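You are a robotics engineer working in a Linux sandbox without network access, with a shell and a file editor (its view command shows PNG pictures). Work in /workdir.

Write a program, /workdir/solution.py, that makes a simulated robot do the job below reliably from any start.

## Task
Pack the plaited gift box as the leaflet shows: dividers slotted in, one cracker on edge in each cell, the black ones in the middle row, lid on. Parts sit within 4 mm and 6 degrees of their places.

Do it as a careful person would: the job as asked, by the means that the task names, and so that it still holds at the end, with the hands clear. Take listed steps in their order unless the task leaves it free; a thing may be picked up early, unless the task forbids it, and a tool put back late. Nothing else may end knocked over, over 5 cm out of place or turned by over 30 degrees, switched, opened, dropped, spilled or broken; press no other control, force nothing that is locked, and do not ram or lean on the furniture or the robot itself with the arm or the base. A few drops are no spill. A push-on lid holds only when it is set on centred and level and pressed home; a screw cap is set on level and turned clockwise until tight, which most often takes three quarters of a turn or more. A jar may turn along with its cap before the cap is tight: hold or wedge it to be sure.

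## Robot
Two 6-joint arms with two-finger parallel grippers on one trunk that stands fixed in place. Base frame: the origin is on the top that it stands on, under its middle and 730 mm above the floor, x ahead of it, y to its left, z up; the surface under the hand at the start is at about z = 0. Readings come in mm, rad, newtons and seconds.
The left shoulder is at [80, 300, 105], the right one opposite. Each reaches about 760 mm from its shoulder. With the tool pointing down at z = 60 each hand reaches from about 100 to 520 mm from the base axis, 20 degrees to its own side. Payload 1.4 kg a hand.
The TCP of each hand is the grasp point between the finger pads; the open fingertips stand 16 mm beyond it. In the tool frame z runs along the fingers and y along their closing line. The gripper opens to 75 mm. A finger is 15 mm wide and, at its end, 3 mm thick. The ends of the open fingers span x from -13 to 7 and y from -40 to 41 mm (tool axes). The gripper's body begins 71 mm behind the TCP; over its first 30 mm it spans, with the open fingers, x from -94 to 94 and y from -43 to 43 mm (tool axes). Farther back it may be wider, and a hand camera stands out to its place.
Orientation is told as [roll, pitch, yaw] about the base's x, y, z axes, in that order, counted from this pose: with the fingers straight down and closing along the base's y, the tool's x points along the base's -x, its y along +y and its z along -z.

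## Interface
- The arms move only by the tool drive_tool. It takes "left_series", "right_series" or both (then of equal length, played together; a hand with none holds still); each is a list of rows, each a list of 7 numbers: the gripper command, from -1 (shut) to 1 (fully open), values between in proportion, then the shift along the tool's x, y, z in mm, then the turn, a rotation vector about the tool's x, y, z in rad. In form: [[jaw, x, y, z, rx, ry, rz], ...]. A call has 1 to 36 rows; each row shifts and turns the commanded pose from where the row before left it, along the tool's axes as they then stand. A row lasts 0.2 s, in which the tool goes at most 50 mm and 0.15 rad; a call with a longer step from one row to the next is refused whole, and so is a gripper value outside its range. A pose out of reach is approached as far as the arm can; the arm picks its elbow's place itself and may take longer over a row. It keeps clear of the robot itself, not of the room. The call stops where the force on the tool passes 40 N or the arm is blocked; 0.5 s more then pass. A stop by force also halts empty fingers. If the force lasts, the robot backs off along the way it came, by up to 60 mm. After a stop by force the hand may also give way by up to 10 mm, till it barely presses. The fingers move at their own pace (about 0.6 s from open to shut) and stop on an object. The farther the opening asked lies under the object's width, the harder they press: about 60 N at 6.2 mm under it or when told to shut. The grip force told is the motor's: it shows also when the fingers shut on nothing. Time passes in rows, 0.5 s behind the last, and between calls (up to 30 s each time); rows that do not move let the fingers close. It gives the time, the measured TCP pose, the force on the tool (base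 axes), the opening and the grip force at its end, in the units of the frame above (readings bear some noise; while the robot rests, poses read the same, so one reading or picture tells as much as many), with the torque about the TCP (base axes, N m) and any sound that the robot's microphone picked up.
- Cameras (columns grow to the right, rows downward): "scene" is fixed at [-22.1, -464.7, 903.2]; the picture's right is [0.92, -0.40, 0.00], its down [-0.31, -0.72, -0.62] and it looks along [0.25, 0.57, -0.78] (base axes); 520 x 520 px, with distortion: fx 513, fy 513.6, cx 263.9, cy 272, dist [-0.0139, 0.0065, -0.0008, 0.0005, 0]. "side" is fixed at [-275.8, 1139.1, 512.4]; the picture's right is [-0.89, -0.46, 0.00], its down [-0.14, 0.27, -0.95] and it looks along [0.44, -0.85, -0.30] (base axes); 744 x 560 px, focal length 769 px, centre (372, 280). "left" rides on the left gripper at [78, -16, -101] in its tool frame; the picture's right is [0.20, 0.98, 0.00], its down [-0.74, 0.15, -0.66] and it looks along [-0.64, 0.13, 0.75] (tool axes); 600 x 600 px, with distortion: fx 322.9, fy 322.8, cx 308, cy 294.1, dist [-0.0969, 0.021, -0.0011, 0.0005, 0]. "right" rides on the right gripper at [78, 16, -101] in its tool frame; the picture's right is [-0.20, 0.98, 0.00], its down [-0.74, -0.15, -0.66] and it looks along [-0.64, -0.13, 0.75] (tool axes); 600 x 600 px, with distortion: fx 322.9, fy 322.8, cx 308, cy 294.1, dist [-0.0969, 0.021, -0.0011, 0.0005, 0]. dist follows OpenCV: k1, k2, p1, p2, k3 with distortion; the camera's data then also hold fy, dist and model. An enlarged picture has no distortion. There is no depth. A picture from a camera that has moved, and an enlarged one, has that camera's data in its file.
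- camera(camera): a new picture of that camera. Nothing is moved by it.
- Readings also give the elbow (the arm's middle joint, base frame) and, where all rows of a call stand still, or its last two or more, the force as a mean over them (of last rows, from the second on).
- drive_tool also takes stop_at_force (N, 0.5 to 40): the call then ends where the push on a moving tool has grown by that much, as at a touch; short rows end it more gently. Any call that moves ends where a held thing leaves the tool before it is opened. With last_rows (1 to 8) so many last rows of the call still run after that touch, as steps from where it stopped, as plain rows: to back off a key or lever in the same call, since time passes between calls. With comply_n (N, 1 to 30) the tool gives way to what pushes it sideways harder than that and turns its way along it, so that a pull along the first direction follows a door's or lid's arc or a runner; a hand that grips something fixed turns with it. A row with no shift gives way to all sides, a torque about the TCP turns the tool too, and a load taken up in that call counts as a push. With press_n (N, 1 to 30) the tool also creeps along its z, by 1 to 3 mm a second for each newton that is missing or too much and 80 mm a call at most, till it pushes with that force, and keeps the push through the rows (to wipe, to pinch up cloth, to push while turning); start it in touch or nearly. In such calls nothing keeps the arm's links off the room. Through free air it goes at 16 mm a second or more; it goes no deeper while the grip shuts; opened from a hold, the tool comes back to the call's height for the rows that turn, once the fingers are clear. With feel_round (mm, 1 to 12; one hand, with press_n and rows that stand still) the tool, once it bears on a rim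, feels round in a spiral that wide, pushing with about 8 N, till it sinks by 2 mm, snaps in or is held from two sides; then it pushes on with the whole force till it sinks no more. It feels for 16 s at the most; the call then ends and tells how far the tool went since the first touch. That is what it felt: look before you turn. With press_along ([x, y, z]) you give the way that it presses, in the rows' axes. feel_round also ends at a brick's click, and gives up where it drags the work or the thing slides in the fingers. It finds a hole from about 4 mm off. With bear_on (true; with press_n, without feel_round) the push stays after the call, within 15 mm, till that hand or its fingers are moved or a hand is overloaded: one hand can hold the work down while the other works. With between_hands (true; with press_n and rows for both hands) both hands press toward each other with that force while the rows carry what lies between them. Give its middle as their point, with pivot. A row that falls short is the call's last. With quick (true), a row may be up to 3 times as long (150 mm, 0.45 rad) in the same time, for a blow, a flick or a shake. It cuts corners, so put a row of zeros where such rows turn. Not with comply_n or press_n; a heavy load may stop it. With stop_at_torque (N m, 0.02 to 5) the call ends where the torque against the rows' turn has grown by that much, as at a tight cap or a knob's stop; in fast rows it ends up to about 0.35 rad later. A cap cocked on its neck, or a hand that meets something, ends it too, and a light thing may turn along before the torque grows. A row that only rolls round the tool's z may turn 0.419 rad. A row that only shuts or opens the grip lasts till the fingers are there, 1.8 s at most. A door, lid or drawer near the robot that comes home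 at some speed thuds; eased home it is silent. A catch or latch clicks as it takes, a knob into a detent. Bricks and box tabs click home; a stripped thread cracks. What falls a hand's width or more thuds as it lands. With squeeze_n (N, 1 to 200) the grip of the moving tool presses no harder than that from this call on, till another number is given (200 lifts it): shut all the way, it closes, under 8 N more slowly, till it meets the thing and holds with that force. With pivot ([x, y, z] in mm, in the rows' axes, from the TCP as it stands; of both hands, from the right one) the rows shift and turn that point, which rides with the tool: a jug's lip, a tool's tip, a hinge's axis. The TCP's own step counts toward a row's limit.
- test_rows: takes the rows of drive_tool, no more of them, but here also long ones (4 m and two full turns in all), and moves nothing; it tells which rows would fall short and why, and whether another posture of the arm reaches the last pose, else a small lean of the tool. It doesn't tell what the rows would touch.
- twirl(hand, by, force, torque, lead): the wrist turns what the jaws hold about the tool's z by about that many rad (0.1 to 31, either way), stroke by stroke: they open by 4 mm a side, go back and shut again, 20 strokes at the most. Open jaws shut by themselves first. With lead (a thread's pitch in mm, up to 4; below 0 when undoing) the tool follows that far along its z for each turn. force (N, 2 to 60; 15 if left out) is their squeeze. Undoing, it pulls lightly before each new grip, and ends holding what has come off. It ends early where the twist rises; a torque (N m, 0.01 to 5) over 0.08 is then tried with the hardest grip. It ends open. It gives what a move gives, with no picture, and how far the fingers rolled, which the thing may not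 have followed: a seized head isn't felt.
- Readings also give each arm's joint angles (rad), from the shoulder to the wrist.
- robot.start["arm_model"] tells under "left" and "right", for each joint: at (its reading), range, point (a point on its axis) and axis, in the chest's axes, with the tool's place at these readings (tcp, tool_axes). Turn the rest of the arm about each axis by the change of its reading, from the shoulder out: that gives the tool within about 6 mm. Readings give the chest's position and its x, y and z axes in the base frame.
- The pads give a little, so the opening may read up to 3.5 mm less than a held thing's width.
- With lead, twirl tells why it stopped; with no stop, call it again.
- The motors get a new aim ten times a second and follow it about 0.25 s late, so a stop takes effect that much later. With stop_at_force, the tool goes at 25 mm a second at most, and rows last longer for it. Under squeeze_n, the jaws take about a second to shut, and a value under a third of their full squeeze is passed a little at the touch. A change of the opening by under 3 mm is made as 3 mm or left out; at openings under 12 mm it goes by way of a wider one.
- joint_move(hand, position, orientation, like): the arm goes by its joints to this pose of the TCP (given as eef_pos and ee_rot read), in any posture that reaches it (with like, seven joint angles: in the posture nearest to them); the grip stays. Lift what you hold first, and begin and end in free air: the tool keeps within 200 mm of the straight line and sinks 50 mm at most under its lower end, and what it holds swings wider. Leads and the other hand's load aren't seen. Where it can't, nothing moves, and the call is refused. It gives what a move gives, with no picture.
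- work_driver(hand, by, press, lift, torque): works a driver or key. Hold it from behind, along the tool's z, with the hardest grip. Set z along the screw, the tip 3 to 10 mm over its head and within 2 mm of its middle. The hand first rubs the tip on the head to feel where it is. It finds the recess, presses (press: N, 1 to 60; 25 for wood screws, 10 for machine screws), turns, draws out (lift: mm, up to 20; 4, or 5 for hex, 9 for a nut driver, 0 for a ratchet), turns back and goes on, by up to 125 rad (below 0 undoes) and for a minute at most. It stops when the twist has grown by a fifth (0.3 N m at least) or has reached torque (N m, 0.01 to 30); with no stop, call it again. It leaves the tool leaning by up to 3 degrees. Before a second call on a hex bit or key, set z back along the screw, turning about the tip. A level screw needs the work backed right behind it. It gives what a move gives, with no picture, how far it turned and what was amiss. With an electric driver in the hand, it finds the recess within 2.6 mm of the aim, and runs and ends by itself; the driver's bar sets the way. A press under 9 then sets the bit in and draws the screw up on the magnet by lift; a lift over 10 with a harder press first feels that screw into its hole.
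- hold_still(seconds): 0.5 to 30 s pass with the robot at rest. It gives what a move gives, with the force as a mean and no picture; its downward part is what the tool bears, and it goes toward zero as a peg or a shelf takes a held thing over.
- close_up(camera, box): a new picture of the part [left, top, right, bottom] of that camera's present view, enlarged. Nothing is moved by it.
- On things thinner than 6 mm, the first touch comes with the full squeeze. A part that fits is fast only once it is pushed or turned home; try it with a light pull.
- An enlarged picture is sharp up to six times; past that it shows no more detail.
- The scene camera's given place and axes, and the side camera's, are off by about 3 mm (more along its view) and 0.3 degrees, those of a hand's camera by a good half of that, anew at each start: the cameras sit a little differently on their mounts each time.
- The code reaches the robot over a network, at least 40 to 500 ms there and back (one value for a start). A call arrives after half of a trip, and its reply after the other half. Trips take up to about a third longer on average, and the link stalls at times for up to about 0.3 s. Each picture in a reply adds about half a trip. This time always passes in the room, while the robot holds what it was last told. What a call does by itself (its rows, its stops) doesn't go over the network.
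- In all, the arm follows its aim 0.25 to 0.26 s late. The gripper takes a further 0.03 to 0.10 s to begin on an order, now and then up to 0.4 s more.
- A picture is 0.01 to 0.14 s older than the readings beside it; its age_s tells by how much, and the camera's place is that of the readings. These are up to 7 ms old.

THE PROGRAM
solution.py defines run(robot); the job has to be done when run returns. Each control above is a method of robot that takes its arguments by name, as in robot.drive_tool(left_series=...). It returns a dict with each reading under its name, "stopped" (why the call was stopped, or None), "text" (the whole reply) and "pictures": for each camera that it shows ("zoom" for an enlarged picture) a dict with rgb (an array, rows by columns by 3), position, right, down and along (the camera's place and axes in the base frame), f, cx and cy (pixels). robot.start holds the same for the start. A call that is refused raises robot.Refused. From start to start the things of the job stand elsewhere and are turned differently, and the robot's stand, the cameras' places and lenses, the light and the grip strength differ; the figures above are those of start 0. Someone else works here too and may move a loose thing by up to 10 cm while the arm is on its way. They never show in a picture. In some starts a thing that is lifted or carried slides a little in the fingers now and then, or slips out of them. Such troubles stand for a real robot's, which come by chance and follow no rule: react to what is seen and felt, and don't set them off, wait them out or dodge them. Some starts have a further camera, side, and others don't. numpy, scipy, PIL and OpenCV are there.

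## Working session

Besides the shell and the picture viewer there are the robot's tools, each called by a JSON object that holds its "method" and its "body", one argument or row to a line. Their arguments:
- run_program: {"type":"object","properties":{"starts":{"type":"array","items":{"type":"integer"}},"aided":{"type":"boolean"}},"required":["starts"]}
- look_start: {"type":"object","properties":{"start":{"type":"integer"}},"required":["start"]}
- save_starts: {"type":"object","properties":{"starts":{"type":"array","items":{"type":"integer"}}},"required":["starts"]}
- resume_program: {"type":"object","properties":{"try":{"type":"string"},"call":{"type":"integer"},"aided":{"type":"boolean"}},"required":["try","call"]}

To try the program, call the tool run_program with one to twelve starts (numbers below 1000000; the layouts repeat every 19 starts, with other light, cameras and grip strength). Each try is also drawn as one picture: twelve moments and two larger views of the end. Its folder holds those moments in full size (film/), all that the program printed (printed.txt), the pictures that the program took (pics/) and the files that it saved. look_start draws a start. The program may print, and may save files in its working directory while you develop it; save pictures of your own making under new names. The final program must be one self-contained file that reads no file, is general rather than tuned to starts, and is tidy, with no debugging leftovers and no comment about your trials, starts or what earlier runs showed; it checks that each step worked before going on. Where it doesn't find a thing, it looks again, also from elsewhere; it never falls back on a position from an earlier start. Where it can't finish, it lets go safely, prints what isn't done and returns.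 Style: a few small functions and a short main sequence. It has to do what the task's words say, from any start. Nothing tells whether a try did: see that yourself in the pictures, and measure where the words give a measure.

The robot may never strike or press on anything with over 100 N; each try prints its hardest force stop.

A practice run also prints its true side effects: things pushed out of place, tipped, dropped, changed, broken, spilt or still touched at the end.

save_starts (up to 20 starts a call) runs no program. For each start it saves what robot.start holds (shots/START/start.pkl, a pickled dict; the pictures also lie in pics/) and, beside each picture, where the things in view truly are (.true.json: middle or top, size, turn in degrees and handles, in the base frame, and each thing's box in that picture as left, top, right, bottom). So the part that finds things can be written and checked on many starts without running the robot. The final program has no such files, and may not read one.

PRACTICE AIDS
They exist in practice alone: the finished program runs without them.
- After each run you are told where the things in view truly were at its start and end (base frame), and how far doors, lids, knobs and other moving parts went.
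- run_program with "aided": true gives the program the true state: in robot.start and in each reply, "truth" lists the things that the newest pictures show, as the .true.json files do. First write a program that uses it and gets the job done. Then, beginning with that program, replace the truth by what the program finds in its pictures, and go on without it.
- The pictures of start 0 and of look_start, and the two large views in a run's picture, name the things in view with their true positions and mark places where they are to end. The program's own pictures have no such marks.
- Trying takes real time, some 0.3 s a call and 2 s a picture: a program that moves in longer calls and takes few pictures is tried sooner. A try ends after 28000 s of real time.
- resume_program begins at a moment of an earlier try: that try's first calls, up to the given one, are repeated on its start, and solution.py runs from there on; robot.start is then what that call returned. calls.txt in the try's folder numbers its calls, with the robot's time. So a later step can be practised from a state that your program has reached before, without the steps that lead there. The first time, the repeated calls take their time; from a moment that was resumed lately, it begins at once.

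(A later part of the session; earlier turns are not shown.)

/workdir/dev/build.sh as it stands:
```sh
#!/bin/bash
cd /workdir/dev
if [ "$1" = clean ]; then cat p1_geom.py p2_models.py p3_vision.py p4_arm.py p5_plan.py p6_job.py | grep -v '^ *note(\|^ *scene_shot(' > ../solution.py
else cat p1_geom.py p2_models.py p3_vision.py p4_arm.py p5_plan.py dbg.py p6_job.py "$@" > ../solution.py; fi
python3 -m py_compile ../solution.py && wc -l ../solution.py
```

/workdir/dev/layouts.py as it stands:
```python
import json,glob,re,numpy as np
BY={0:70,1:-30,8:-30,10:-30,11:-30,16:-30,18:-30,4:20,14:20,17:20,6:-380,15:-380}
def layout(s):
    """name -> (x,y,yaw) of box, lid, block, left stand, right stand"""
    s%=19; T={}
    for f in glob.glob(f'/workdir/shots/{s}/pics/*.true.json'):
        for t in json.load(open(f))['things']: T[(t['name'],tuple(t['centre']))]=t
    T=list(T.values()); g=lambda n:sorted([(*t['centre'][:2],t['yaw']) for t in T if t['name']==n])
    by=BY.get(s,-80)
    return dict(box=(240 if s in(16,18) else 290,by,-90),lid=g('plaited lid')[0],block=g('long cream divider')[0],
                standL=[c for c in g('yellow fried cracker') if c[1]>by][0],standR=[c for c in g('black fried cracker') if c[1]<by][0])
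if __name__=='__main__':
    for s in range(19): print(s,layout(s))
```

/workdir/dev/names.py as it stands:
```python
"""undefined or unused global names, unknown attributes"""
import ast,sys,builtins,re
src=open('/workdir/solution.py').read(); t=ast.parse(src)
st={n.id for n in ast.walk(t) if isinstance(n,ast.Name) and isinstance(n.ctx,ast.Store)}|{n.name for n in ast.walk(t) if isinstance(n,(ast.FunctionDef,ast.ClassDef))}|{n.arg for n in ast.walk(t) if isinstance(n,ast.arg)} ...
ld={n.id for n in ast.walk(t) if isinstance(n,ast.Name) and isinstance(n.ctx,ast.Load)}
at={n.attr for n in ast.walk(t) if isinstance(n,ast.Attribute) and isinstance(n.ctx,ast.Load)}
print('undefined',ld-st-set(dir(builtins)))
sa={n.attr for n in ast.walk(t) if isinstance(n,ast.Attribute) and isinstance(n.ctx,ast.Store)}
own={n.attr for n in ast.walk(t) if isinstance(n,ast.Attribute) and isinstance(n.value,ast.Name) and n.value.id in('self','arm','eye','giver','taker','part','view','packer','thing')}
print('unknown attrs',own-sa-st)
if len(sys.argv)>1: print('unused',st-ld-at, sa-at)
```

```bash
cd /workdir/dev; ./build.sh; python3 names.py; cat feas.py; cat x_drop.py; cat dbg.py; cat brief.sh
```

```text
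1522 ../solution.py
undefined set()
unknown attrs {'args'}
from bench import *
import json,glob
from layouts import layout
class R: start=pickle.load(open('/workdir/shots/0/start.pkl','rb'))
arms=[Arm(R,s) for s in('left','right')]
def parts(s):
    T={}
    for f in glob.glob(f'/workdir/shots/{s}/pics/*.true.json'):
        for t in json.load(open(f))['things']: T[(t['name'],tuple(t['centre']))]=t
    out=[]
    for t in T.values():
        n=t['name'].split()[0] if 'plaited' not in t['name'] else t['name'].split()[-1]; x,y,_=t['centre']; yaw=np.radians(t['yaw'])
        if n in CRACKER: out.append(Thing(n,CRACKER[n],upright((x,y,38.5),yaw+np.pi/2)))
        if n in('long','short'): out.append(Thing(n,G[n.upper()],upright((x,y,5),yaw)))
        if n=='lid': out.append(Thing(n,LID,upright((x,y,0),yaw)))
    b=layout(s)['box']; return Thing('box',BOX,upright((*b[:2],0),-np.pi/2)),out
if __name__=='__main__':
  for s in eval(sys.argv[1]):
    box,T=parts(s); o=[]; t0=time.time()
    for name,place in STEPS:
        g=box.pose@place; c=[t for t in T if t.name==name]
        if not c: o.append('   ?    '); continue
        part=min(c,key=lambda t:norm(t.pose[:2,3]-g[:2,3])); T.remove(part)
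        try: arm,op=plan(arms,part,g,T+[box],4,0)
        except Trouble: o.append('  XXX   '); continue
        grip=op.grip.pose; room=min(op.room,*(arm.margin(part.pose@op.spin@backed(op.grip,d)) for d in(0,33)))
        o.append('%s%s%3d/%2d%s'%(name[0],arm.side[0].upper(),room*100,round(np.arcsin((inv(grip))[2,0])*100),('' if op.packs else '!')+('' if op.spin[0,0]>.99 else 's')+('' if op.grip.opening-op.grip.width>15 else 'n')))
    print('%2d'%s,*o,'%.0fs'%(time.time()-t0))
# every listed step: the part is dropped once
_place=Packer.place
def _p2(self,arm,part,goal):
    if not getattr(part,'dropped',False) and len(self.packed) in WHICH:
        part.dropped=True; rng=np.random.default_rng(int(abs(self.robot.start['left_eef_pos'][0])*10+len(self.packed)))
        mode=MODES[rng.integers(len(MODES))]
        if mode=='table':
            arm.travel(vacancy(arm,part,self.box,self.rest([part]))); arm.line(arm.pose()@frame(turn=(rng.choice([-1,1])*ROLL,0,0))); P=arm.pose()[:3,3]
            arm.let_go(arm.opening+10); raise Slipped(P)
        if mode=='way': _DROP[0]=int(rng.integers(2,14))
    return _place(self,arm,part,goal)
Packer.place=_p2
_pack=Packer.pack
def _k2(self,name,place):
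    try: _pack(self,name,place); print(name,'ok.')
    except Hopeless as e:
        print(name,'FAILED',e); scene_shot(self.robot,'fail%d'%len(self.packed),self.box.pose[:3,3],300); self.finish(); self.packed.append(min((t for t in self.things if t.name==name and t not in self.packed),key=lambda t:not getattr(t,'dropped',False)))
Packer.pack=_k2


# ---- development hooks
import pickle as _pk, time as _tm
np.set_printoptions(precision=1,suppress=True,linewidth=200)
_N=[0]; _ROBOT=[None]
def note(*a,reply=None):
    if reply is not None: a[0].reply=reply; return
    with open('log.txt','a') as f: print(*a,file=f)
def perr(a,b):
    D=inv(b)@a; return np.r_[D[:3,3],np.degrees(turn_of(D))]
_scan=scan
def scan(view,group,*a,**k):
    fit.quiet=True; r=_scan(view,group,*a,**k); fit.quiet=False
    note('  scan',view.n,group[0].name,[(round(s,2),*g[0].pose[:2,3].round().tolist(),round(np.degrees(yaw_of(g[0].pose)))) for s,g in sorted([(float(s),g) for s,g in r],key=lambda p:-p[0])[:3]]); cv2.imwrite('v%03d.jpg'%view.n,view.draw,[1,85]); return r
_vinit=View.__init__
def _v2(self,p):
    _vinit(self,p); self.rgb=p['rgb']; _N[0]+=1; self.n=_N[0]; self.draw=p['rgb'][:,:,::-1].copy(); self.k=0
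View.__init__=_v2
def _names():
    d={id(v):k for k,v in globals().items() if isinstance(v,Shape)}; d.update({id(v):'C'+k for k,v in CRACKER.items()}); return d
_fit=fit
def fit(view,group,others,pivot,spread,*a,**k):
    M,sc=_fit(view,group,others,pivot,spread,*a,**k)
    if getattr(fit,'quiet',False): return M,sc
    if group[0].name=='fingers' and len(group)==1: note('   fing %03d sc %.2f'%(view.n,sc),M[:3,3]); return M,sc
    D=inv(pivot)@M@pivot; moved=[Thing(t.name,t.shape,M@t.pose) for t in group]
    pts=visible_edges(view,moved,others)[1]
    note('   fit %03d %-14s sc %.2f n %d d'%(view.n,group[0].name[:14],sc,len(pts)),D[:3,3],np.degrees(turn_of(D)))
    if view.k==0:
        e=cv2.morphologyEx(view.clear,cv2.MORPH_GRADIENT,np.ones((2,2),np.uint8))>0; view.draw[e]=(0,0,255)
    for u in pts: cv2.circle(view.draw,(int(u[0]*16),int(u[1]*16)),12,[(255,255,0),(0,255,0),(255,0,255)][view.k%3],-1,cv2.LINE_AA,4)
    view.k+=1; cv2.imwrite('v%03d.jpg'%view.n,view.draw,[1,85]); nm=_names()
    pk=lambda L:[(t.name,nm.get(id(t.shape)),t.pose) for t in L]
    _pk.dump(dict(n=view.n,pose=view.pose,lens=view.lens,clear=np.packbits(view.clear),group=pk(group),others=pk(others),pivot=pivot,spread=spread,a=a,k=k,M=M,sc=sc,png=cv2.imencode('.png',view.rgb)[1] if view.k==1 else None),open('fits.pkl','ab'))
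    return M,sc
_drive=Arm.drive
def _d2(self,rows,**o):
    try: return _drive(self,rows,**o)
    finally: r=self.reply; s=self.side; note('  %s t%.0f n%d'%(s[0],r['clock'],len(rows)),'sum',np.sum(rows,0)[:3],'at',self.pose()[:3,3],'F',r[s+'_wrist_force'],'op',r[s+'_opening'],r[s+'_grasp_force'],(r['stopped'] or '')[:110],[v for k,v in r.items() if 'sound' in k or 'hear' in k] or '')
Arm.drive=_d2
def truth(robot):
    return robot.camera(camera='scene').get('truth')
def scene_shot(robot,name,P,half=130,cam='scene'):
    p=robot.start['pictures'][cam] if cam in robot.start['pictures'] else None
    x=(np.array(P)-p['position'])@np.c_[p['right'],p['down'],p['along']]; u=x[:2]/x[2]*p['f']+[p['cx'],p['cy']]; r=half/x[2]*p['f']
    q=robot.close_up(camera=cam,box=[int(np.clip(v,0,520)) for v in (u[0]-r,u[1]-r,u[0]+r,u[1]+r)]); cv2.imwrite(name+'.png',q['pictures']['zoom']['rgb'][:,:,::-1]); return q
_SEEN=[]; _BOX=[None]
_LAST=[[]]
def _tlog(r):
    _LAST[0]=r.get('truth') or []
    T=[t for t in (r.get('truth') or []) if any(w in t['name'] for w in ('divider','cracker','plaited','cooling','slotted'))]
    for t in T:
        if t['name']=='plaited gift box' and _BOX[0] is None: _BOX[0]=np.array(t['centre'])*(1,1,0)
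    out=[]
    for t in T:
        key=(t['name'],tuple(t['centre']),t['yaw'],t['tilt'])
        if key in _SEEN: continue
        old=[k for k in _SEEN if k[0]==key[0] and norm(np.subtract(k[1],key[1]))<30]
        for k in old: _SEEN.remove(k)
        _SEEN.append(key); c=np.array(t['centre'])-(_BOX[0] if _BOX[0] is not None else 0)
        out.append('%s(%d,%d,%d)y%d t%d'%(t['name'].split()[0 if 'plaited' not in t['name'] else -1],*c,t['yaw'],t['tilt']))
    out=[o for o in out if int(o.split(',')[2].split(')')[0])<46 or o.startswith('lid')]
    if out: note('      T',' '.join(out))
class Spy:
    def __init__(s,robot): s.r=robot; s.start=robot.start; s.Refused=robot.Refused; _tlog(robot.start)
    def __getattr__(s,k):
        f=getattr(s.r,k)
        def g(**a):
            r=f(**a)
            if r.get('pictures'): _tlog(r)
            if k=='drive_tool' and 'out of reach' in r['text']: note('   TEXT',r['text'].split('as the arm can:')[1].split('\n')[0][:110])
            return r
        return g

def compare(part,box):
    """truth minus estimate, in the part's axes, relative to the box"""
    word={'lid':'plaited lid','long':'long c','short':'short b'}.get(part.name,part.name+' fried')
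    B=[k for k in _SEEN if k[0]=='plaited gift box']
    if not B: return ''
    c=mapped(part.pose,(part.shape.corners.max(0)+part.shape.corners.min(0))/2); off=(np.array(B[-1][1])-box.pose[:3,3])*(1,1,0)
    T=[t for t in _LAST[0] if t['name'].startswith(word)]
    if not T: return ''
    t=min(T,key=lambda t:norm(t['centre']-off-c)); d=(t['centre']-off-c)@part.pose[:3,:3]
    return 'true-est %s y%d t%d'%(d,(t['yaw']+45)%90-45,t['tilt']) if norm(d)<40 else ''

def tell(*a):
    t=' '.join(str(x) if not isinstance(x,Slipped) else 'slip@%d,%d,%d'%tuple(x.args[0]) for x in a); print(t,end='; '); return 'TROUBLE '+t
def found(part,finds,clues,F):
    for v,c in clues:
        im=v.rgb[:,:,::-1].copy(); c=cv2.resize(c[...,0],im.shape[1::-1]); im[c>0]=im[c>0]//2+np.uint8((120,60,0))
        cv2.polylines(im,[cv2.convexHull(v.pixels(part.corners()).clip(-9e3,9e3).astype(np.int32))],True,(0,255,0),1); cv2.imwrite('h%03d.jpg'%v.n,im,[1,85])
    _pk.dump(dict(name=part.name,views=[pack_view(v) for v,_ in clues],others=pack_things(F.rest([part])),part=pack_things([part])[0],truth=true_of(part.name),seen=list(_SEEN),box=F.box.pose,finds=[(p,s,h.name,b) for p,s,h,b in finds]),open('finds.pkl','ab'))
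    return 'FOUND %s h%s in %s at %s z-row %s %s | '%(part.name,[v.n for v,_ in clues],part.holder.name,part.middle()-F.box.pose[:3,3],(part.pose[2,:3]*100).round(),compare(part,F.box))+' '.join('%s%.2f'%(h.name[:2],s) for _,s,h,_ in finds)

# forced drops (practice only)
_DROP=[None]
_drive3=Arm.drive
def _d3(self,rows,**o):
    if self.hold is not None and _DROP[0] is not None and np.any(rows):
        k=_DROP[0]
        if k<min(len(rows),34):
            _DROP[0]=None
            R=[[self.jaw if i<k else min(1,(self.opening+8)/37.5-1),*map(float,r)] for i,r in enumerate(rows[:k+2])]
            self.read(self.robot.drive_tool(**{self.side+'_series':R})); self.hold=None; note('FORCED DROP',self.pose()[:3,3]); raise Slipped(self.pose()[:3,3])
        _DROP[0]=max(0,k-len(rows))
    return _drive3(self,rows,**o)
Arm.drive=_d3
def pack_view(v): return dict(pose=v.pose,lens=v.lens,clear=np.packbits(v.clear),png=cv2.imencode('.png',v.rgb)[1],n=v.n)
def pack_things(L): nm=_names(); return [(t.name,nm.get(id(t.shape)),t.pose) for t in L]
def true_of(name):
    word={'lid':'plaited lid','long':'long c','short':'short b'}.get(name,name+' fried')
    return [t for t in _LAST[0] if t['name'].startswith(word)]

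def gauged(v,part,F):
    _pk.dump(dict(name=part.name,view=pack_view(v),others=pack_things(F.rest([part])),part=pack_things([part])[0],truth=true_of(part.name),seen=list(_SEEN),box=F.box.pose),open('gauges.pkl','ab'))
    return 'GAUGE0 %d %s'%(v.n,compare(part,F.box))
#!/bin/bash
grep "TROUBLE\|FOUND\|^==\|GRIP\|SHARP\|AFTER\|AGAIN\|^      T \|FORCED\|stopped\|block" /workdir/runs/$1/log.txt | grep -v "fit \|scan\|^\[" | sed 's/ | .*//; s/mount.*//; s/  */ /g' | cut -c1-150 | awk '/TROUBLE/{f=1} f' | head -${2:-30}
```

```bash
cd /workdir/dev; time PYTHONPATH=.:$PYTHONPATH timeout 560 python3 feas.py "range(19)"
```

```text
 0 lL 27/-20 lL 18/-20 sL 31/-20 bL  5/-30 bR 17/20 yL  8/ 0 yR 17/25 pL 15/20 pL 17/-45 lR 19/-30 9s
 1 lL 24/20 lL 18/20 sL 17/20 bL 23/20 bR 26/20 yL 17/20 yR 23/20 pL 26/20 pR 26/20 lR 15/-30 10s
 2 lL 22/30 lL 17/40 sR 20/-30 bL 15/20 bR 19/20 yL 15/25 yR 23/20 pL 21/20 pR  6/-10 lR 19/-20 10s
 3 lL 17/25 lL 13/50 sL 17/35 bL 15/-20 bR 14/ 5 yR 21/20 yR 23/20 pL 21/20 pR  3/-35 lR 20/-20 9s
 4 lL 30/20 lL 25/20 sL 26/20 bL -6/ 5 bR 24/20 yL  5/ 5 yR 19/20 pL 23/20 pR 16/10 lR 15/-20 9s
 5 lL 20/25 lL 15/45 sL 17/35 bL 15/20 bR 15/ 5 yL 15/25 yR 23/20 pL 21/20 pR  4/-35 lR 21/20 10s
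 6 lR 26/-20 lR 25/-20 sR 34/-20 bR 16/20 bR 23/20 yR 16/20 yR 22/20 pR 13/20 pR 22/20 lR 17/25 9s
 7 lL 20/25 lL 19/20 sL 17/35 bL 15/20 bR 26/20 yL 15/25 yR 23/20 pL 21/20 pR 22/20 lR 15/20 10s
 8 lL 22/20 lL 14/40 sL 17/20 bL 11/15 bR 26/20 yL 17/20 yR 23/20 pL 26/20 pR 25/20 lR 19/-20 10s
 9 lL 20/25 lL 17/25 sL 17/35 bL 15/-30 bR 19/20 yR 21/20 yR 23/20 pL 21/20 pR 10/-5 lR 21/-20 10s
10 lL 24/20 lL 20/25 sL 17/20 bL 20/-20 bR 26/20 yL 17/20 yR 23/20 pL 26/20 pR 22/20 lR 21/-20 10s
11 lL 24/20 lL 14/20 sL 17/20 bL 21/-20 bR 26/20 yL 17/20 yR 23/20 pL 26/20 pR 23/20 lR 15/-30 10s
12 lL 20/25 lL 21/35 sL 17/35 bL 15/20 bR 10/ 0 yL 15/25 yR 23/20 pL 21/20 pR  1/-35 lR 23/-20 9s
13 lL 20/25 lL 17/35 sR 27/-35 bL 15/20 bR 15/10 yL 15/25 yR 23/20 pL 21/20 pR  5/ 0 lR 21/-20 10s
14 lL 30/20 lL 19/20 sL 26/20 bL -3/ 5 bR 20/20 yL  5/ 5 yR 19/20 pL 22/20 pR  3/ 0 lR 15/20 10s
15 lR 26/-20 lR 16/-20 sR 34/-20 bR 16/20 bR 23/20 yR 16/20 yR 22/20 pR 13/20 pR 22/20 lR 14/-20 10s
16 lL 31/20 lL 33/20 sL 21/20 bL -6/-10 bR 17/10 yL 10/10 yR 27/20 pL 30/20 pR  1/-15 lR 25/-20 10s
17 lL 25/20 lL 15/20 sL 26/20 bL -5/-15 bR 24/20 yL  9/ 5 yR 19/20 pL 28/20 pR 22/20 lR 15/-20 10s
18 lL 31/20 lL 27/20 sL 21/20 bL 25/20 bR 22/20 yL 24/20 yR 27/20 pL 30/20 pR  9/-5 lR 25/-20 10s
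real	3m3.796s
user	3m1.110s
sys	0m0.068s
```

{"method": "run_program", "body": {
  "starts": [171,172,174,175,177,183,184,185,187,188],
  "aided": true
}}

```text
start 171: the program ran to its end; ended at 1687 s after 1219 calls; force stops 0; side effects: none; picture: runs/061_start171/film.png
truly, at the start (base frame, mm): plaited lid middle [433.0, -148.0, 36.0], turned -78.0 degrees; long cream divider middle [449.0, 294.0, 27.0], turned -95.0 degrees; long cream divider middle [487.0, 290.0, 27.0], turned -95.0 degrees; short brown divider middle [411.0, 297.0, 27.0], turned -95.0 degrees; black fried cracker middle [149.0, 237.0, 38.0], turned -73.0 degrees; yellow fried cracker middle [202.0, 254.0, 38.0], turned -73.0 degrees; pink fried cracker middle [255.0, 271.0, 38.0], turned -73.0 degrees; pink fried cracker middle [134.0, -159.0, 38.0], turned -60.0 degrees; black fried cracker middle [183.0, -131.0, 38.0], turned -60.0 degrees; yellow fried cracker middle [231.0, -102.0, 38.0], turned -60.0 degrees; slotted block middle [449.0, 294.0, 9.0], turned -95.0 degrees; orange crank wheel middle [308.0, 445.0, 23.0], turned -90.0 degrees; cooling stand middle [202.0, 254.0, 17.0], turned -73.0 degrees; clear lid middle [445.0, 490.0, 13.0], turned -90.0 degrees; brass bush middle [235.0, 470.0, 5.0], turned -90.0 degrees; plaited gift box middle [290.0, 70.0, 32.0], turned -90.0 degrees
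truly, at the end (base frame, mm): plaited lid middle [292.0, 68.0, 78.0], turned -90.0 degrees; long cream divider middle [308.0, 69.0, 32.0], turned 90.0 degrees; long cream divider middle [274.0, 69.0, 32.0], turned 90.0 degrees; short brown divider middle [291.0, 69.0, 32.0], turned 180.0 degrees; black fried cracker middle [291.0, 109.0, 44.0], turned -90.0 degrees; yellow fried cracker middle [325.0, 111.0, 44.0], turned -90.0 degrees; pink fried cracker middle [256.0, 111.0, 44.0], turned -90.0 degrees; pink fried cracker middle [257.0, 29.0, 44.0], turned -90.0 degrees; black fried cracker middle [290.0, 30.0, 44.0], turned -90.0 degrees; yellow fried cracker middle [325.0, 32.0, 43.0], turned -90.0 degrees
yellow off [-1.7  4.9  0.1] yellow; yellow off [-3.8 -1.2  1.9] yellow; yellow slip@319,117,91; yellow off [-1.   4.7  0.6] box; lid the lid is not where it was;

start 172: the program ran to its end; ended at 1173 s after 907 calls; force stops 0; side effects: none; picture: runs/061_start172/film.png
truly, at the start (base frame, mm): plaited lid middle [448.0, -90.0, 36.0], turned -80.0 degrees; long cream divider middle [439.0, 143.0, 27.0], turned -94.0 degrees; long cream divider middle [477.0, 141.0, 27.0], turned -94.0 degrees; short brown divider middle [401.0, 145.0, 27.0], turned -94.0 degrees; black fried cracker middle [176.0, 124.0, 38.0], turned -53.0 degrees; yellow fried cracker middle [221.0, 158.0, 38.0], turned -53.0 degrees; pink fried cracker middle [266.0, 191.0, 38.0], turned -53.0 degrees; pink fried cracker middle [190.0, -185.0, 38.0], turned -116.0 degrees; black fried cracker middle [240.0, -210.0, 38.0], turned -116.0 degrees; yellow fried cracker middle [290.0, -235.0, 38.0], turned -116.0 degrees; orange crank wheel middle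 [308.0, 345.0, 23.0], turned -90.0 degrees; clear lid middle [445.0, 390.0, 13.0], turned -90.0 degrees; slotted block middle [439.0, 143.0, 9.0], turned -94.0 degrees; white gear middle [320.0, 440.0, 6.0], turned -90.0 degrees; cooling stand middle [240.0, -210.0, 17.0], turned -116.0 degrees; brass bush middle [235.0, 370.0, 5.0], turned -90.0 degrees
truly, at the end (base frame, mm): plaited lid middle [291.0, -31.0, 78.0], turned -90.0 degrees; long cream divider middle [308.0, -31.0, 32.0], turned -90.0 degrees; long cream divider middle [274.0, -31.0, 32.0], turned -90.0 degrees; short brown divider middle [291.0, -31.0, 32.0], turned 0.0 degrees; black fried cracker middle [291.0, 10.0, 44.0], turned -90.0 degrees; yellow fried cracker middle [326.0, 8.0, 44.0], turned -90.0 degrees; pink fried cracker middle [256.0, 10.0, 44.0], turned -90.0 degrees; pink fried cracker middle [255.0, -70.0, 44.0], turned -90.0 degrees; black fried cracker middle [291.0, -70.0, 44.0], turned -90.0 degrees; yellow fried cracker middle [325.0, -70.0, 44.0], turned -90.0 degrees
black off [-3.6  2.3  0.1] box;

start 174: the program ran to its end; ended at 1373 s after 933 calls; force stops 0; side effects: none; picture: runs/061_start174/film.png
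truly, at the start (base frame, mm): plaited lid middle [450.0, -299.0, 36.0], turned 100.0 degrees; long cream divider middle [464.0, 75.0, 27.0], turned -98.0 degrees; long cream divider middle [501.0, 70.0, 27.0], turned -98.0 degrees; short brown divider middle [426.0, 80.0, 27.0], turned -98.0 degrees; black fried cracker middle [134.0, 79.0, 38.0], turned -60.0 degrees; yellow fried cracker middle [183.0, 106.0, 38.0], turned -60.0 degrees; pink fried cracker middle [231.0, 134.0, 38.0], turned -60.0 degrees; pink fried cracker middle [198.0, -308.0, 38.0], turned -110.0 degrees; black fried cracker middle [251.0, -327.0, 38.0], turned -110.0 degrees; yellow fried cracker middle [304.0, -346.0, 38.0], turned -110.0 degrees; clear lid middle [445.0, 340.0, 13.0], turned -90.0 degrees; orange crank wheel middle [308.0, 295.0, 23.0], turned -90.0 degrees; white gear middle [320.0, 390.0, 6.0], turned -90.0 degrees; cooling stand middle [251.0, -327.0, 17.0], turned -110.0 degrees; brass bush middle [235.0, 320.0, 5.0], turned -90.0 degrees; red rubber pad middle [245.0, 395.0, 5.0], turned -90.0 degrees
truly, at the end (base frame, mm): plaited lid middle [291.0, -79.0, 78.0], turned -90.0 degrees; long cream divider middle [308.0, -79.0, 32.0], turned -90.0 degrees; long cream divider middle [273.0, -79.0, 32.0], turned -90.0 degrees; short brown divider middle [291.0, -80.0, 32.0], turned 1.0 degrees; black fried cracker middle [289.0, -40.0, 44.0], turned -90.0 degrees; yellow fried cracker middle [326.0, -38.0, 44.0], turned -90.0 degrees; pink fried cracker middle [256.0, -38.0, 44.0], turned -90.0 degrees; pink fried cracker middle [255.0, -119.0, 44.0], turned -90.0 degrees; black fried cracker middle [291.0, -120.0, 44.0], turned -90.0 degrees; yellow fried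 cracker middle [325.0, -117.0, 44.0], turned 90.0 degrees
long the block is not where it was;

start 175: the program ran to its end; ended at 1168 s after 874 calls; force stops 0; side effects: none; picture: runs/061_start175/film.png
truly, at the start (base frame, mm): plaited lid middle [468.0, -190.0, 36.0], turned -91.0 degrees; long cream divider middle [449.0, 171.0, 27.0], turned -76.0 degrees; long cream divider middle [486.0, 180.0, 27.0], turned -76.0 degrees; short brown divider middle [412.0, 162.0, 27.0], turned -76.0 degrees; black fried cracker middle [146.0, 217.0, 38.0], turned -103.0 degrees; yellow fried cracker middle [201.0, 205.0, 38.0], turned -103.0 degrees; pink fried cracker middle [256.0, 192.0, 38.0], turned -103.0 degrees; pink fried cracker middle [249.0, -229.0, 38.0], turned -71.0 degrees; black fried cracker middle [302.0, -211.0, 38.0], turned -71.0 degrees; yellow fried cracker middle [355.0, -193.0, 38.0], turned -71.0 degrees; orange crank wheel middle [308.0, 395.0, 23.0], turned -90.0 degrees; cooling stand middle [302.0, -211.0, 17.0], turned -71.0 degrees; slotted block middle [449.0, 171.0, 9.0], turned -76.0 degrees; clear lid middle [445.0, 440.0, 13.0], turned -90.0 degrees; brass bush middle [235.0, 420.0, 5.0], turned -90.0 degrees; white gear middle [320.0, 490.0, 6.0], turned -90.0 degrees
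truly, at the end (base frame, mm): plaited lid middle [292.0, 18.0, 78.0], turned -90.0 degrees; long cream divider middle [309.0, 20.0, 32.0], turned -90.0 degrees; long cream divider middle [273.0, 19.0, 32.0], turned -90.0 degrees; short brown divider middle [291.0, 20.0, 32.0], turned 0.0 degrees; black fried cracker middle [290.0, 58.0, 44.0], turned -89.0 degrees; yellow fried cracker middle [327.0, 60.0, 44.0], turned -90.0 degrees; pink fried cracker middle [255.0, 59.0, 44.0], turned -90.0 degrees; pink fried cracker middle [255.0, -22.0, 44.0], turned -90.0 degrees; black fried cracker middle [291.0, -22.0, 44.0], turned 90.0 degrees; yellow fried cracker middle [327.0, -20.0, 44.0], turned 90.0 degrees

start 177: the program ran to its end; ended at 1375 s after 908 calls; force stops 0; side effects: none; picture: runs/061_start177/film.png
truly, at the start (base frame, mm): plaited lid middle [431.0, -603.0, 36.0], turned -64.0 degrees; long cream divider middle [453.0, -160.0, 27.0], turned -121.0 degrees; long cream divider middle [486.0, -179.0, 27.0], turned -121.0 degrees; short brown divider middle [421.0, -140.0, 27.0], turned -121.0 degrees; black fried cracker middle [166.0, -141.0, 38.0], turned -97.0 degrees; yellow fried cracker middle [222.0, -148.0, 38.0], turned -97.0 degrees; pink fried cracker middle [277.0, -155.0, 38.0], turned -97.0 degrees; pink fried cracker middle [165.0, -576.0, 38.0], turned -121.0 degrees; black fried cracker middle [213.0, -605.0, 38.0], turned -121.0 degrees; yellow fried cracker middle [261.0, -633.0, 38.0], turned -121.0 degrees; blue gear bridge middle [405.0, 311.0, 19.0], turned -90.0 degrees; spinner base middle [295.0, 311.0, 77.0], turned -90.0 degrees; green axle cap middle [480.0, 240.0, 9.0], turned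 -90.0 degrees; plaited gift box middle [290.0, -380.0, 32.0], turned -90.0 degrees; small yellow gear middle [485.0, 170.0, 12.0], turned -90.0 degrees; slotted block middle [453.0, -160.0, 9.0], turned -121.0 degrees
truly, at the end (base frame, mm): plaited lid middle [292.0, -382.0, 78.0], turned -90.0 degrees; long cream divider middle [309.0, -382.0, 32.0], turned 90.0 degrees; long cream divider middle [274.0, -382.0, 32.0], turned 90.0 degrees; short brown divider middle [291.0, -382.0, 32.0], turned -180.0 degrees; black fried cracker middle [290.0, -341.0, 44.0], turned 90.0 degrees; yellow fried cracker middle [326.0, -341.0, 44.0], turned 90.0 degrees; pink fried cracker middle [256.0, -341.0, 44.0], turned 90.0 degrees; pink fried cracker middle [256.0, -421.0, 44.0], turned -90.0 degrees; black fried cracker middle [290.0, -422.0, 44.0], turned -90.0 degrees; yellow fried cracker middle [326.0, -419.0, 44.0], turned -91.0 degrees
black off [-4.6  1.5  0. ] box;

start 183: the program ran to its end; ended at 1650 s after 1068 calls; force stops 0; side effects: none; picture: runs/061_start183/film.png
truly, at the start (base frame, mm): plaited lid middle [446.0, -273.0, 36.0], turned -101.0 degrees; long cream divider middle [463.0, 43.0, 27.0], turned -80.0 degrees; long cream divider middle [500.0, 50.0, 27.0], turned -80.0 degrees; short brown divider middle [425.0, 36.0, 27.0], turned -80.0 degrees; black fried cracker middle [228.0, 155.0, 38.0], turned -76.0 degrees; yellow fried cracker middle [282.0, 168.0, 38.0], turned -76.0 degrees; pink fried cracker middle [336.0, 182.0, 38.0], turned -76.0 degrees; pink fried cracker middle [181.0, -328.0, 38.0], turned -72.0 degrees; black fried cracker middle [235.0, -311.0, 38.0], turned -72.0 degrees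; yellow fried cracker middle [288.0, -294.0, 38.0], turned -72.0 degrees; clear lid middle [445.0, 340.0, 13.0], turned -90.0 degrees; orange crank wheel middle [308.0, 295.0, 23.0], turned -90.0 degrees; white gear middle [320.0, 390.0, 6.0], turned -90.0 degrees; brass bush middle [235.0, 320.0, 5.0], turned -90.0 degrees; cooling stand middle [282.0, 168.0, 17.0], turned -76.0 degrees; cooling stand middle [235.0, -311.0, 17.0], turned -72.0 degrees
truly, at the end (base frame, mm): plaited lid middle [290.0, -82.0, 78.0], turned -90.0 degrees; long cream divider middle [307.0, -81.0, 32.0], turned -90.0 degrees; long cream divider middle [272.0, -81.0, 32.0], turned -90.0 degrees; short brown divider middle [289.0, -81.0, 32.0], turned 0.0 degrees; black fried cracker middle [290.0, -39.0, 44.0], turned -90.0 degrees; yellow fried cracker middle [324.0, -40.0, 44.0], turned -90.0 degrees; pink fried cracker middle [255.0, -41.0, 44.0], turned -90.0 degrees; pink fried cracker middle [255.0, -119.0, 44.0], turned 90.0 degrees; black fried cracker middle [289.0, -121.0, 44.0], turned 90.0 degrees; yellow fried cracker middle [324.0, -120.0, 44.0], turned 90.0 degrees
pink off [-4.   1.6  0.4] box; pink off [ 3.7 -1.1  0.1] box;

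start 184: the program ran to its end; ended at 1057 s after 810 calls; force stops 0; side effects: none; picture: runs/061_start184/film.png
truly, at the start (base frame, mm): plaited lid middle [453.0, -162.0, 36.0], turned -99.0 degrees; long cream divider middle [444.0, 61.0, 27.0], turned -94.0 degrees; long cream divider middle [482.0, 58.0, 27.0], turned -94.0 degrees; short brown divider middle [406.0, 64.0, 27.0], turned -94.0 degrees; black fried cracker middle [225.0, 144.0, 38.0], turned -95.0 degrees; yellow fried cracker middle [281.0, 139.0, 38.0], turned -95.0 degrees; pink fried cracker middle [337.0, 135.0, 38.0], turned -95.0 degrees; pink fried cracker middle [202.0, -291.0, 38.0], turned -121.0 degrees; black fried cracker middle [250.0, -320.0, 38.0], turned -121.0 degrees; yellow fried cracker middle [298.0, -349.0, 38.0], turned -121.0 degrees; clear lid middle [445.0, 340.0, 13.0], turned -90.0 degrees; orange crank wheel middle [308.0, 295.0, 23.0], turned -90.0 degrees; white gear middle [320.0, 390.0, 6.0], turned -90.0 degrees; cooling stand middle [250.0, -320.0, 17.0], turned -121.0 degrees; brass bush middle [235.0, 320.0, 5.0], turned -90.0 degrees; red rubber pad middle [245.0, 395.0, 5.0], turned -90.0 degrees
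truly, at the end (base frame, mm): plaited lid middle [292.0, -82.0, 78.0], turned -90.0 degrees; long cream divider middle [308.0, -82.0, 32.0], turned -90.0 degrees; long cream divider middle [273.0, -81.0, 32.0], turned -90.0 degrees; short brown divider middle [291.0, -81.0, 32.0], turned -1.0 degrees; black fried cracker middle [290.0, -39.0, 44.0], turned -90.0 degrees; yellow fried cracker middle [326.0, -42.0, 44.0], turned -91.0 degrees; pink fried cracker middle [256.0, -39.0, 44.0], turned -90.0 degrees; pink fried cracker middle [255.0, -120.0, 44.0], turned -91.0 degrees; black fried cracker middle [290.0, -121.0, 44.0], turned -91.0 degrees; yellow fried cracker middle [324.0, -120.0, 44.0], turned -91.0 degrees

start 185: the program ran to its end; ended at 1098 s after 831 calls; force stops 0; side effects: none; picture: runs/061_start185/film.png
truly, at the start (base frame, mm): plaited lid middle [437.0, -190.0, 36.0], turned -75.0 degrees; long cream divider middle [463.0, 172.0, 27.0], turned -78.0 degrees; long cream divider middle [500.0, 180.0, 27.0], turned -78.0 degrees; short brown divider middle [426.0, 164.0, 27.0], turned -78.0 degrees; black fried cracker middle [161.0, 236.0, 38.0], turned -89.0 degrees; yellow fried cracker middle [217.0, 238.0, 38.0], turned -89.0 degrees; pink fried cracker middle [273.0, 239.0, 38.0], turned -89.0 degrees; pink fried cracker middle [193.0, -200.0, 38.0], turned -66.0 degrees; black fried cracker middle [244.0, -178.0, 38.0], turned -66.0 degrees; yellow fried cracker middle [295.0, -155.0, 38.0], turned -66.0 degrees; orange crank wheel middle [308.0, 395.0, 23.0], turned -90.0 degrees; slotted block middle [463.0, 172.0, 9.0], turned -78.0 degrees; clear lid middle [445.0, 440.0, 13.0], turned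 -90.0 degrees; cooling stand middle [217.0, 238.0, 17.0], turned -89.0 degrees; cooling stand middle [244.0, -178.0, 17.0], turned -66.0 degrees; brass bush middle [235.0, 420.0, 5.0], turned -90.0 degrees
truly, at the end (base frame, mm): plaited lid middle [292.0, 18.0, 78.0], turned 90.0 degrees; long cream divider middle [308.0, 19.0, 32.0], turned -90.0 degrees; long cream divider middle [274.0, 19.0, 32.0], turned -90.0 degrees; short brown divider middle [291.0, 18.0, 32.0], turned 0.0 degrees; black fried cracker middle [290.0, 59.0, 44.0], turned -90.0 degrees; yellow fried cracker middle [325.0, -23.0, 44.0], turned -90.0 degrees; pink fried cracker middle [255.0, 58.0, 44.0], turned -90.0 degrees; pink fried cracker middle [256.0, -21.0, 44.0], turned -90.0 degrees; black fried cracker middle [291.0, -21.0, 44.0], turned -90.0 degrees; yellow fried cracker middle [324.0, 59.0, 44.0], turned 90.0 degrees

start 187: the program ran to its end; ended at 1158 s after 815 calls; force stops 0; side effects: none; picture: runs/061_start187/film.png
truly, at the start (base frame, mm): plaited lid middle [420.0, -230.0, 36.0], turned -90.0 degrees; long cream divider middle [385.0, 186.0, 27.0], turned -93.0 degrees; long cream divider middle [423.0, 184.0, 27.0], turned -93.0 degrees; short brown divider middle [347.0, 188.0, 27.0], turned -93.0 degrees; black fried cracker middle [172.0, 220.0, 38.0], turned -112.0 degrees; yellow fried cracker middle [224.0, 199.0, 38.0], turned -112.0 degrees; pink fried cracker middle [276.0, 178.0, 38.0], turned -112.0 degrees; pink fried cracker middle [206.0, -266.0, 38.0], turned -70.0 degrees; black fried cracker middle [258.0, -247.0, 38.0], turned -70.0 degrees; yellow fried cracker middle [311.0, -227.0, 38.0], turned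 -70.0 degrees; clear lid middle [395.0, 390.0, 13.0], turned -90.0 degrees; slotted block middle [385.0, 186.0, 9.0], turned -93.0 degrees; cooling stand middle [258.0, -247.0, 17.0], turned -70.0 degrees; orange crank wheel middle [258.0, 345.0, 23.0], turned -90.0 degrees; white gear middle [270.0, 440.0, 6.0], turned -90.0 degrees; cooling stand middle [224.0, 199.0, 17.0], turned -112.0 degrees
truly, at the end (base frame, mm): plaited lid middle [242.0, -32.0, 78.0], turned -90.0 degrees; long cream divider middle [259.0, -32.0, 32.0], turned -90.0 degrees; long cream divider middle [224.0, -31.0, 32.0], turned -90.0 degrees; short brown divider middle [242.0, -32.0, 32.0], turned -1.0 degrees; black fried cracker middle [243.0, 10.0, 44.0], turned -91.0 degrees; yellow fried cracker middle [276.0, 7.0, 44.0], turned -90.0 degrees; pink fried cracker middle [206.0, 8.0, 44.0], turned -90.0 degrees; pink fried cracker middle [205.0, -70.0, 44.0], turned 90.0 degrees; black fried cracker middle [239.0, -71.0, 44.0], turned 90.0 degrees; yellow fried cracker middle [275.0, -72.0, 44.0], turned 89.0 degrees

start 188: the program ran to its end; ended at 1460 s after 897 calls; force stops 0; side effects: none; picture: runs/061_start188/film.png
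truly, at the start (base frame, mm): plaited lid middle [441.0, -96.0, 36.0], turned -96.0 degrees; long cream divider middle [449.0, 204.0, 27.0], turned -99.0 degrees; long cream divider middle [486.0, 199.0, 27.0], turned -99.0 degrees; short brown divider middle [411.0, 210.0, 27.0], turned -99.0 degrees; black fried cracker middle [180.0, 247.0, 38.0], turned -93.0 degrees; yellow fried cracker middle [236.0, 244.0, 38.0], turned -93.0 degrees; pink fried cracker middle [292.0, 241.0, 38.0], turned -93.0 degrees; black fried cracker middle [228.0, -178.0, 38.0], turned -93.0 degrees; yellow fried cracker middle [284.0, -181.0, 38.0], turned -93.0 degrees; slotted block middle [449.0, 204.0, 9.0], turned -99.0 degrees; orange crank wheel middle [308.0, 395.0, 23.0], turned -90.0 degrees; clear lid middle [445.0, 440.0, 13.0], turned -90.0 degrees; cooling stand middle [236.0, 244.0, 17.0], turned -93.0 degrees; brass bush middle [235.0, 420.0, 5.0], turned -90.0 degrees; cooling stand middle [228.0, -178.0, 17.0], turned -93.0 degrees; white gear middle [320.0, 490.0, 6.0], turned -90.0 degrees
truly, at the end (base frame, mm): plaited lid middle [292.0, 18.0, 78.0], turned -90.0 degrees; long cream divider middle [309.0, 19.0, 32.0], turned -90.0 degrees; long cream divider middle [274.0, 19.0, 32.0], turned -90.0 degrees; short brown divider middle [291.0, 18.0, 32.0], turned 0.0 degrees; black fried cracker middle [291.0, 58.0, 44.0], turned -90.0 degrees; yellow fried cracker middle [326.0, 58.0, 44.0], turned -90.0 degrees; pink fried cracker middle [255.0, 59.0, 44.0], turned -90.0 degrees; black fried cracker middle [291.0, -21.0, 44.0], turned -90.0 degrees; yellow fried cracker middle [325.0, -22.0, 44.0], turned -90.0 degrees
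```

```bash
cd /workdir; dev/brief.sh 061_start171 40; echo; for s in 172 177 183; do dev/brief.sh 061_start$s 5; echo; done; cat dev/an4.py | head -40
```

```text
TROUBLE yellow off [-1.7 4.9 0.1] yellow
== yellow left True [ 0.2 0. -1. ] 34.5 [322.6 107.7 43.1] [-0. 0. 1.]
GRIP [ 1.3 -0.2 0.3 0. 0. 0.1] 
 T yellow(35,44,43)y-90 t90
 T yellow(34,44,43)y-90 t90 black(0,-40,44)y-90 t90
FOUND yellow h[225, 227, 229] in yellow at [33.7 44.1 44.9] z-row [ 0. -9. 100.] true-est [-0.9 0.5 -1.9] y0 t90
TROUBLE yellow off [-3.8 -1.2 1.9] yellow
== yellow left True [ 0.3 0. -1. ] 34.5 [316.4 109.9 44.9] [ 0.1 -0. 1. ]
GRIP [-0.8 0.1 1.9 0.2 0.3 -0.2] 
TROUBLE yellow slip@319,117,91
 T yellow(39,44,43)y-89 t90
FOUND yellow h[237, 238, 239] in yellow at [45.9 41. 33.5] z-row [ 0. 0. 100.] true-est [4.4 6.7 9.5] y1 t90
FOUND yellow h[241, 243, 245] in box at [38.4 45.2 43.6] z-row [ -0. -11. 99.] true-est [ 0.2 0.7 -0.5] y1 t90
== yellow left True [ 0.3 0. -1. ] 43 [321.1 110.9 43.6] [0.1 0. 1. ]
GRIP [-0.8 -0.3 -0.1 -0. 0.1 0.3] 
AGAIN
 T yellow(37,40,44)y-90 t95
 T yellow(40,40,43)y-90 t90
FOUND yellow h[280, 282, 284] in box at [39.7 41.4 43.6] z-row [ -0. 1. 100.] true-est [ 0.4 0.3 -0.6] y0 t90
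TROUBLE yellow off [-1. 4.7 0.6] box
== yellow left True [ 0.2 0. -1. ] 34.5 [322.4 107.1 43.6] [-0. 0. 1.]
GRIP [ 0.4 -0.1 -0.9 -0.1 -0.3 -0.2] 
 T short(1,-1,32)y180 t0
 T yellow(35,41,43)y-90 t90 box(1,-1,32)y-90 t0
FOUND yellow h[311, 313, 315] in box at [35.8 41.7 42.9] z-row [ -0. -1. 100.] true-est [-0.3 -1.8 0. ] y0 t90
== yellow left True [ 0.2 0. -1. ] 43 [ 224.3 -107.1 38.5] [0. 0. 1.]
GRIP [ 0.4 -0. -0.8 -0. 0.1 -0.1] 
 T yellow(34,-38,44)y-90 t90
 T yellow(34,-38,43)y-90 t90
FOUND yellow h[342, 344, 346] in box at [ 36.2 -38.7 42.8] z-row [ 0. 6. 100.] true-est [-1.8 -3.2 0.4] y0 t90
== pink left True [ 0.2 0. -1. ] 43 [246.3 263.5 38.5] [0. 0. 1.]
GRIP [-0.5 0.7 -0.7 -0. -0.3 0. ] 
 T pink(-34,41,43)y-90 t91
 T pink(-34,40,43)y-90 t90
FOUND pink h[373, 375, 377] in box at [-34.3 41.1 43.1] z-row [ -0. 1. 100.] true-est [ 0.1 -0.7 -0.1] y0 t90
== pink left True [ 0.2 0. -1. ] 43 [ 132.1 -158.7 38.5] [0. 0. 1.]
GRIP [-1.8 -0.5 -4. 0.1 -0.5 0. ] 
 T pink(-33,-41,43)y-90 t90
FOUND pink h[404, 406, 408] in box at [-33.1 -38.5 42.8] z-row [ 0. 5. 100.] true-est [ 1.5 -0.9 0.2] y0 t90
== lid right True [-0.3 0. -1. ] 36 [ 426.1 -150.5 0. ] [0. 0. 1.]

TROUBLE black off [-3.6 2.3 0.1] box
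== black right True [-0.2 0. -1. ] 43 [302.1 -64.7 43.1] [-0. 0. 1.]
GRIP [-0.1 -0.7 -0.3 0.2 0.1 -0. ] 
 T short(2,-1,32)y0 t0
 T black(0,-40,43)y-90 t91

TROUBLE black off [-4.6 1.5 0. ] box
== black right True [ 0.2 0. -1. ] 43 [ 301.4 -430. 43. ] [-0.1 -0. 1. ]
GRIP [-0.7 -0.6 -0.6 -0.1 0. -0.1] 
 T black(0,-42,44)y-90 t88
 T black(0,-42,43)y-90 t90

TROUBLE pink off [-4. 1.6 0.4] box
== pink right True [-0.1 0. -1. ] 34.5 [248.2 -31.5 43.4] [-0.1 -0. 1. ]
GRIP [ 0.5 -0.8 0.2 -0. -0.5 -0. ] 
 T pink(-36,37,44)y-91 t88
 T pink(-37,37,43)y-91 t90

import sys,re,glob,pickle,numpy as np
np.set_printoptions(precision=1,suppress=True,linewidth=200,sign=' ',floatmode='fixed')
def vec(s): return np.array(s.split(),float)
R=[]
for f in sorted(sum([glob.glob('/workdir/runs/%s*/log.txt'%a) for a in sys.argv[2:]],[])):
    F=[]; h=open(f.replace('log.txt','finds.pkl'),'rb')
    while True:
        try: d=pickle.load(h); d.pop('views'); F.append(d)
        except EOFError: break
    k=-1; err=None; first=None
    for l in open(f):
        if l.startswith('== '): name,side=l.split()[1:3]; z=vec(re.findall(r'\[(.*?)\]',l)[1])[2]; first=None; err=None
        if l.startswith('GRIP'): grip=vec(re.findall(r'\[(.*?)\]',l)[0])
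        if l.startswith('ERR') and 'true-est' in l:
            err=[vec(v) for v in re.findall(r'\[(.*?)\]',l)]; first=first or err
        if l.startswith('FOUND'):
            k+=1; d=F[k]
            if name in('black','yellow','pink') and err and d['truth']:
                B=[s for s in d['seen'] if s[0]=='plaited gift box'][-1]; box=d['box']; est=d['part'][2][:3,3]
                off=(np.array(B[1])-box[:3,3])*(1,1,0); T=min(d['truth'],key=lambda t:np.linalg.norm(t['centre']-off-est))
                tb=(T['centre']-off-box[:3,3])@box[:3,:3]; eb=(est-box[:3,3])@box[:3,:3]; g=np.array([40.25*np.sign(tb[0]),{'black':0,'yellow':35,'pink':-35}[name],43])
                R.append(dict(run=f.split('/')[-2][9:],name=name,side=side,re=z>41,grip=grip,first=first[1],err=err[0][:3],te=err[1],true=tb-g,est=eb-g,g=g)); err=None
if sys.argv[1]!='-':
    for r in R:
        if eval(sys.argv[1]): print(r['run'],r['name'][0],r['side'][0],'R' if r['re'] else ' ','x%+d'%np.sign(r['g'][0]),'hold',r['first'],'err',r['err'],'te',r['te'],'true',r['true'][:2],'est',r['est'])
for re_ in (0,1):
    Q=[r for r in R if r['re']==re_]
    if not Q: continue
    A=lambda k:np.array([r[k] for r in Q]); rms=lambda a:(a**2).mean(0)**.5
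    print('re' if re_ else 'first',len(Q),'hold',rms(A('first')),'err',rms(A('err')),'te',rms(A('te')),'before',rms(A('err')+A('te')),'true',rms(A('true')),'est-true',rms(A('est')-A('true')),'>3.7:',(np.linalg.norm(A('true')[:,:2],axis=1)>3.7).sum())
pickle.dump(R,open('/tmp/R.pkl','wb'))
```

```bash
cd /workdir; python3 dev/an4.py "np.linalg.norm(r['true'][:2])>2.8 or r['re']" 061; python3 dev/an4.py - 060; python3 dev/an4.py - 059
```

```text
171 y l R x-1 hold [-5.0 -0.4  0.1] err [-0.1  0.5  1.1] te [-4.6 -0.4 -0.1] true [-4.7 -0.9] est [-3.8 -1.2  1.9]
171 y l R x-1 hold [-1.8  1.8 -0.1] err [ 1.1  0.1  1.8] te [-1.8  2.0  0.2] true [-0.7  5.1] est [-1.0  4.7  0.6]
171 y l R x-1 hold [-1.6  0.9 -0.1] err [ 0.3  0.0  1.8] te [-1.9 -1.0 -0.8] true [-1.7 -0.9] est [-1.4  0.9 -0.1]
171 y l   x+1 hold [-1.3 -1.5  0.9] err [-1.1 -0.5 -1.2] te [-2.1 -1.5  1.3] true [-3.2 -2.1] est [-1.5  1.1 -0.2]
172 b r   x+1 hold [-1.4  0.1  0.4] err [-0.8  0.9  0.8] te [-1.4  0.1  0.2] true [-3.3  1.1] est [-3.6  2.3  0.1]
172 b r R x+1 hold [-0.8  0.1  0.8] err [ 0.3 -0.3  1.0] te [-1.5 -0.6 -0.0] true [-1.3  0.1] est [-1.2  0.3 -1.7]
177 b r R x+1 hold [ 1.3 -1.6  0.3] err [-0.3  0.3  1.5] te [ 1.1 -1.4  0.5] true [ 0.7 -1.1] est [-1.9  0.4 -0.1]
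183 p l   x-1 hold [-2.2  0.5  0.7] err [-1.0 -0.0 -0.5] te [-2.2  0.5  1.0] true [-3.1  1.5] est [-4.0  1.6  0.4]
183 p r R x-1 hold [ 2.7 -0.4  0.8] err [ 0.1  0.2  0.7] te [ 1.8 -0.8  1.3] true [ 1.8 -1.6] est [ 3.7 -1.1  0.1]
183 p r R x-1 hold [ 0.0 -0.2  0.2] err [-0.1  1.0  0.4] te [-0.1 -0.6  0.6] true [-0.1  0.4] est [ 1.8 -1.0  0.7]
185 y l   x+1 hold [ 3.1 -0.4  0.9] err [ 0.4  0.0  0.8] te [ 2.4 -0.0  1.2] true [ 2.8 -1.0] est [ 3.1  2.6  0.3]
first 60 hold [ 1.5  0.9  1.7] err [ 0.6  0.4  1.4] te [ 1.3  0.6  1.6] before [ 1.3  0.7  1.7] true [ 1.4  1.0  0.5] est-true [ 1.0  1.5  0.9] >3.7: 1
re 7 hold [ 2.4  1.0  0.5] err [ 0.5  0.5  1.3] te [ 2.2  1.1  0.7] before [ 2.1  1.1  1.5] true [ 2.1  2.1  0.0] est-true [ 1.5  1.1  1.0] >3.7: 2
first 61 hold [ 1.4  1.0  1.8] err [ 0.5  0.6  1.0] te [ 1.3  0.6  1.6] before [ 1.5  0.8  1.9] true [ 1.7  1.0  0.6] est-true [ 1.3  1.5  1.0] >3.7: 1
re 21 hold [ 1.5  1.3  1.5] err [ 0.5  0.5  1.0] te [ 1.8  1.1  1.5] before [ 1.8  1.2  2.0] true [ 1.9  2.0  0.4] est-true [ 1.5  1.6  0.6] >3.7: 4
first 22 hold [ 5.0  0.7  2.5] err [  2.6   1.4  19.8] te [ 4.1  0.7  2.9] before [  4.1   1.4  18.8] true [ 90.2  53.5  18.0] est-true [  9.1   8.3  15.5] >3.7: 16
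re 16 hold [ 7.7  1.2  4.6] err [  2.2   0.7  12.0] te [ 5.4  1.0  3.6] before [  4.4   1.0  12.2] true [ 52.1  35.9   3.8] est-true [ 49.1   7.4   7.2] >3.7: 11
```

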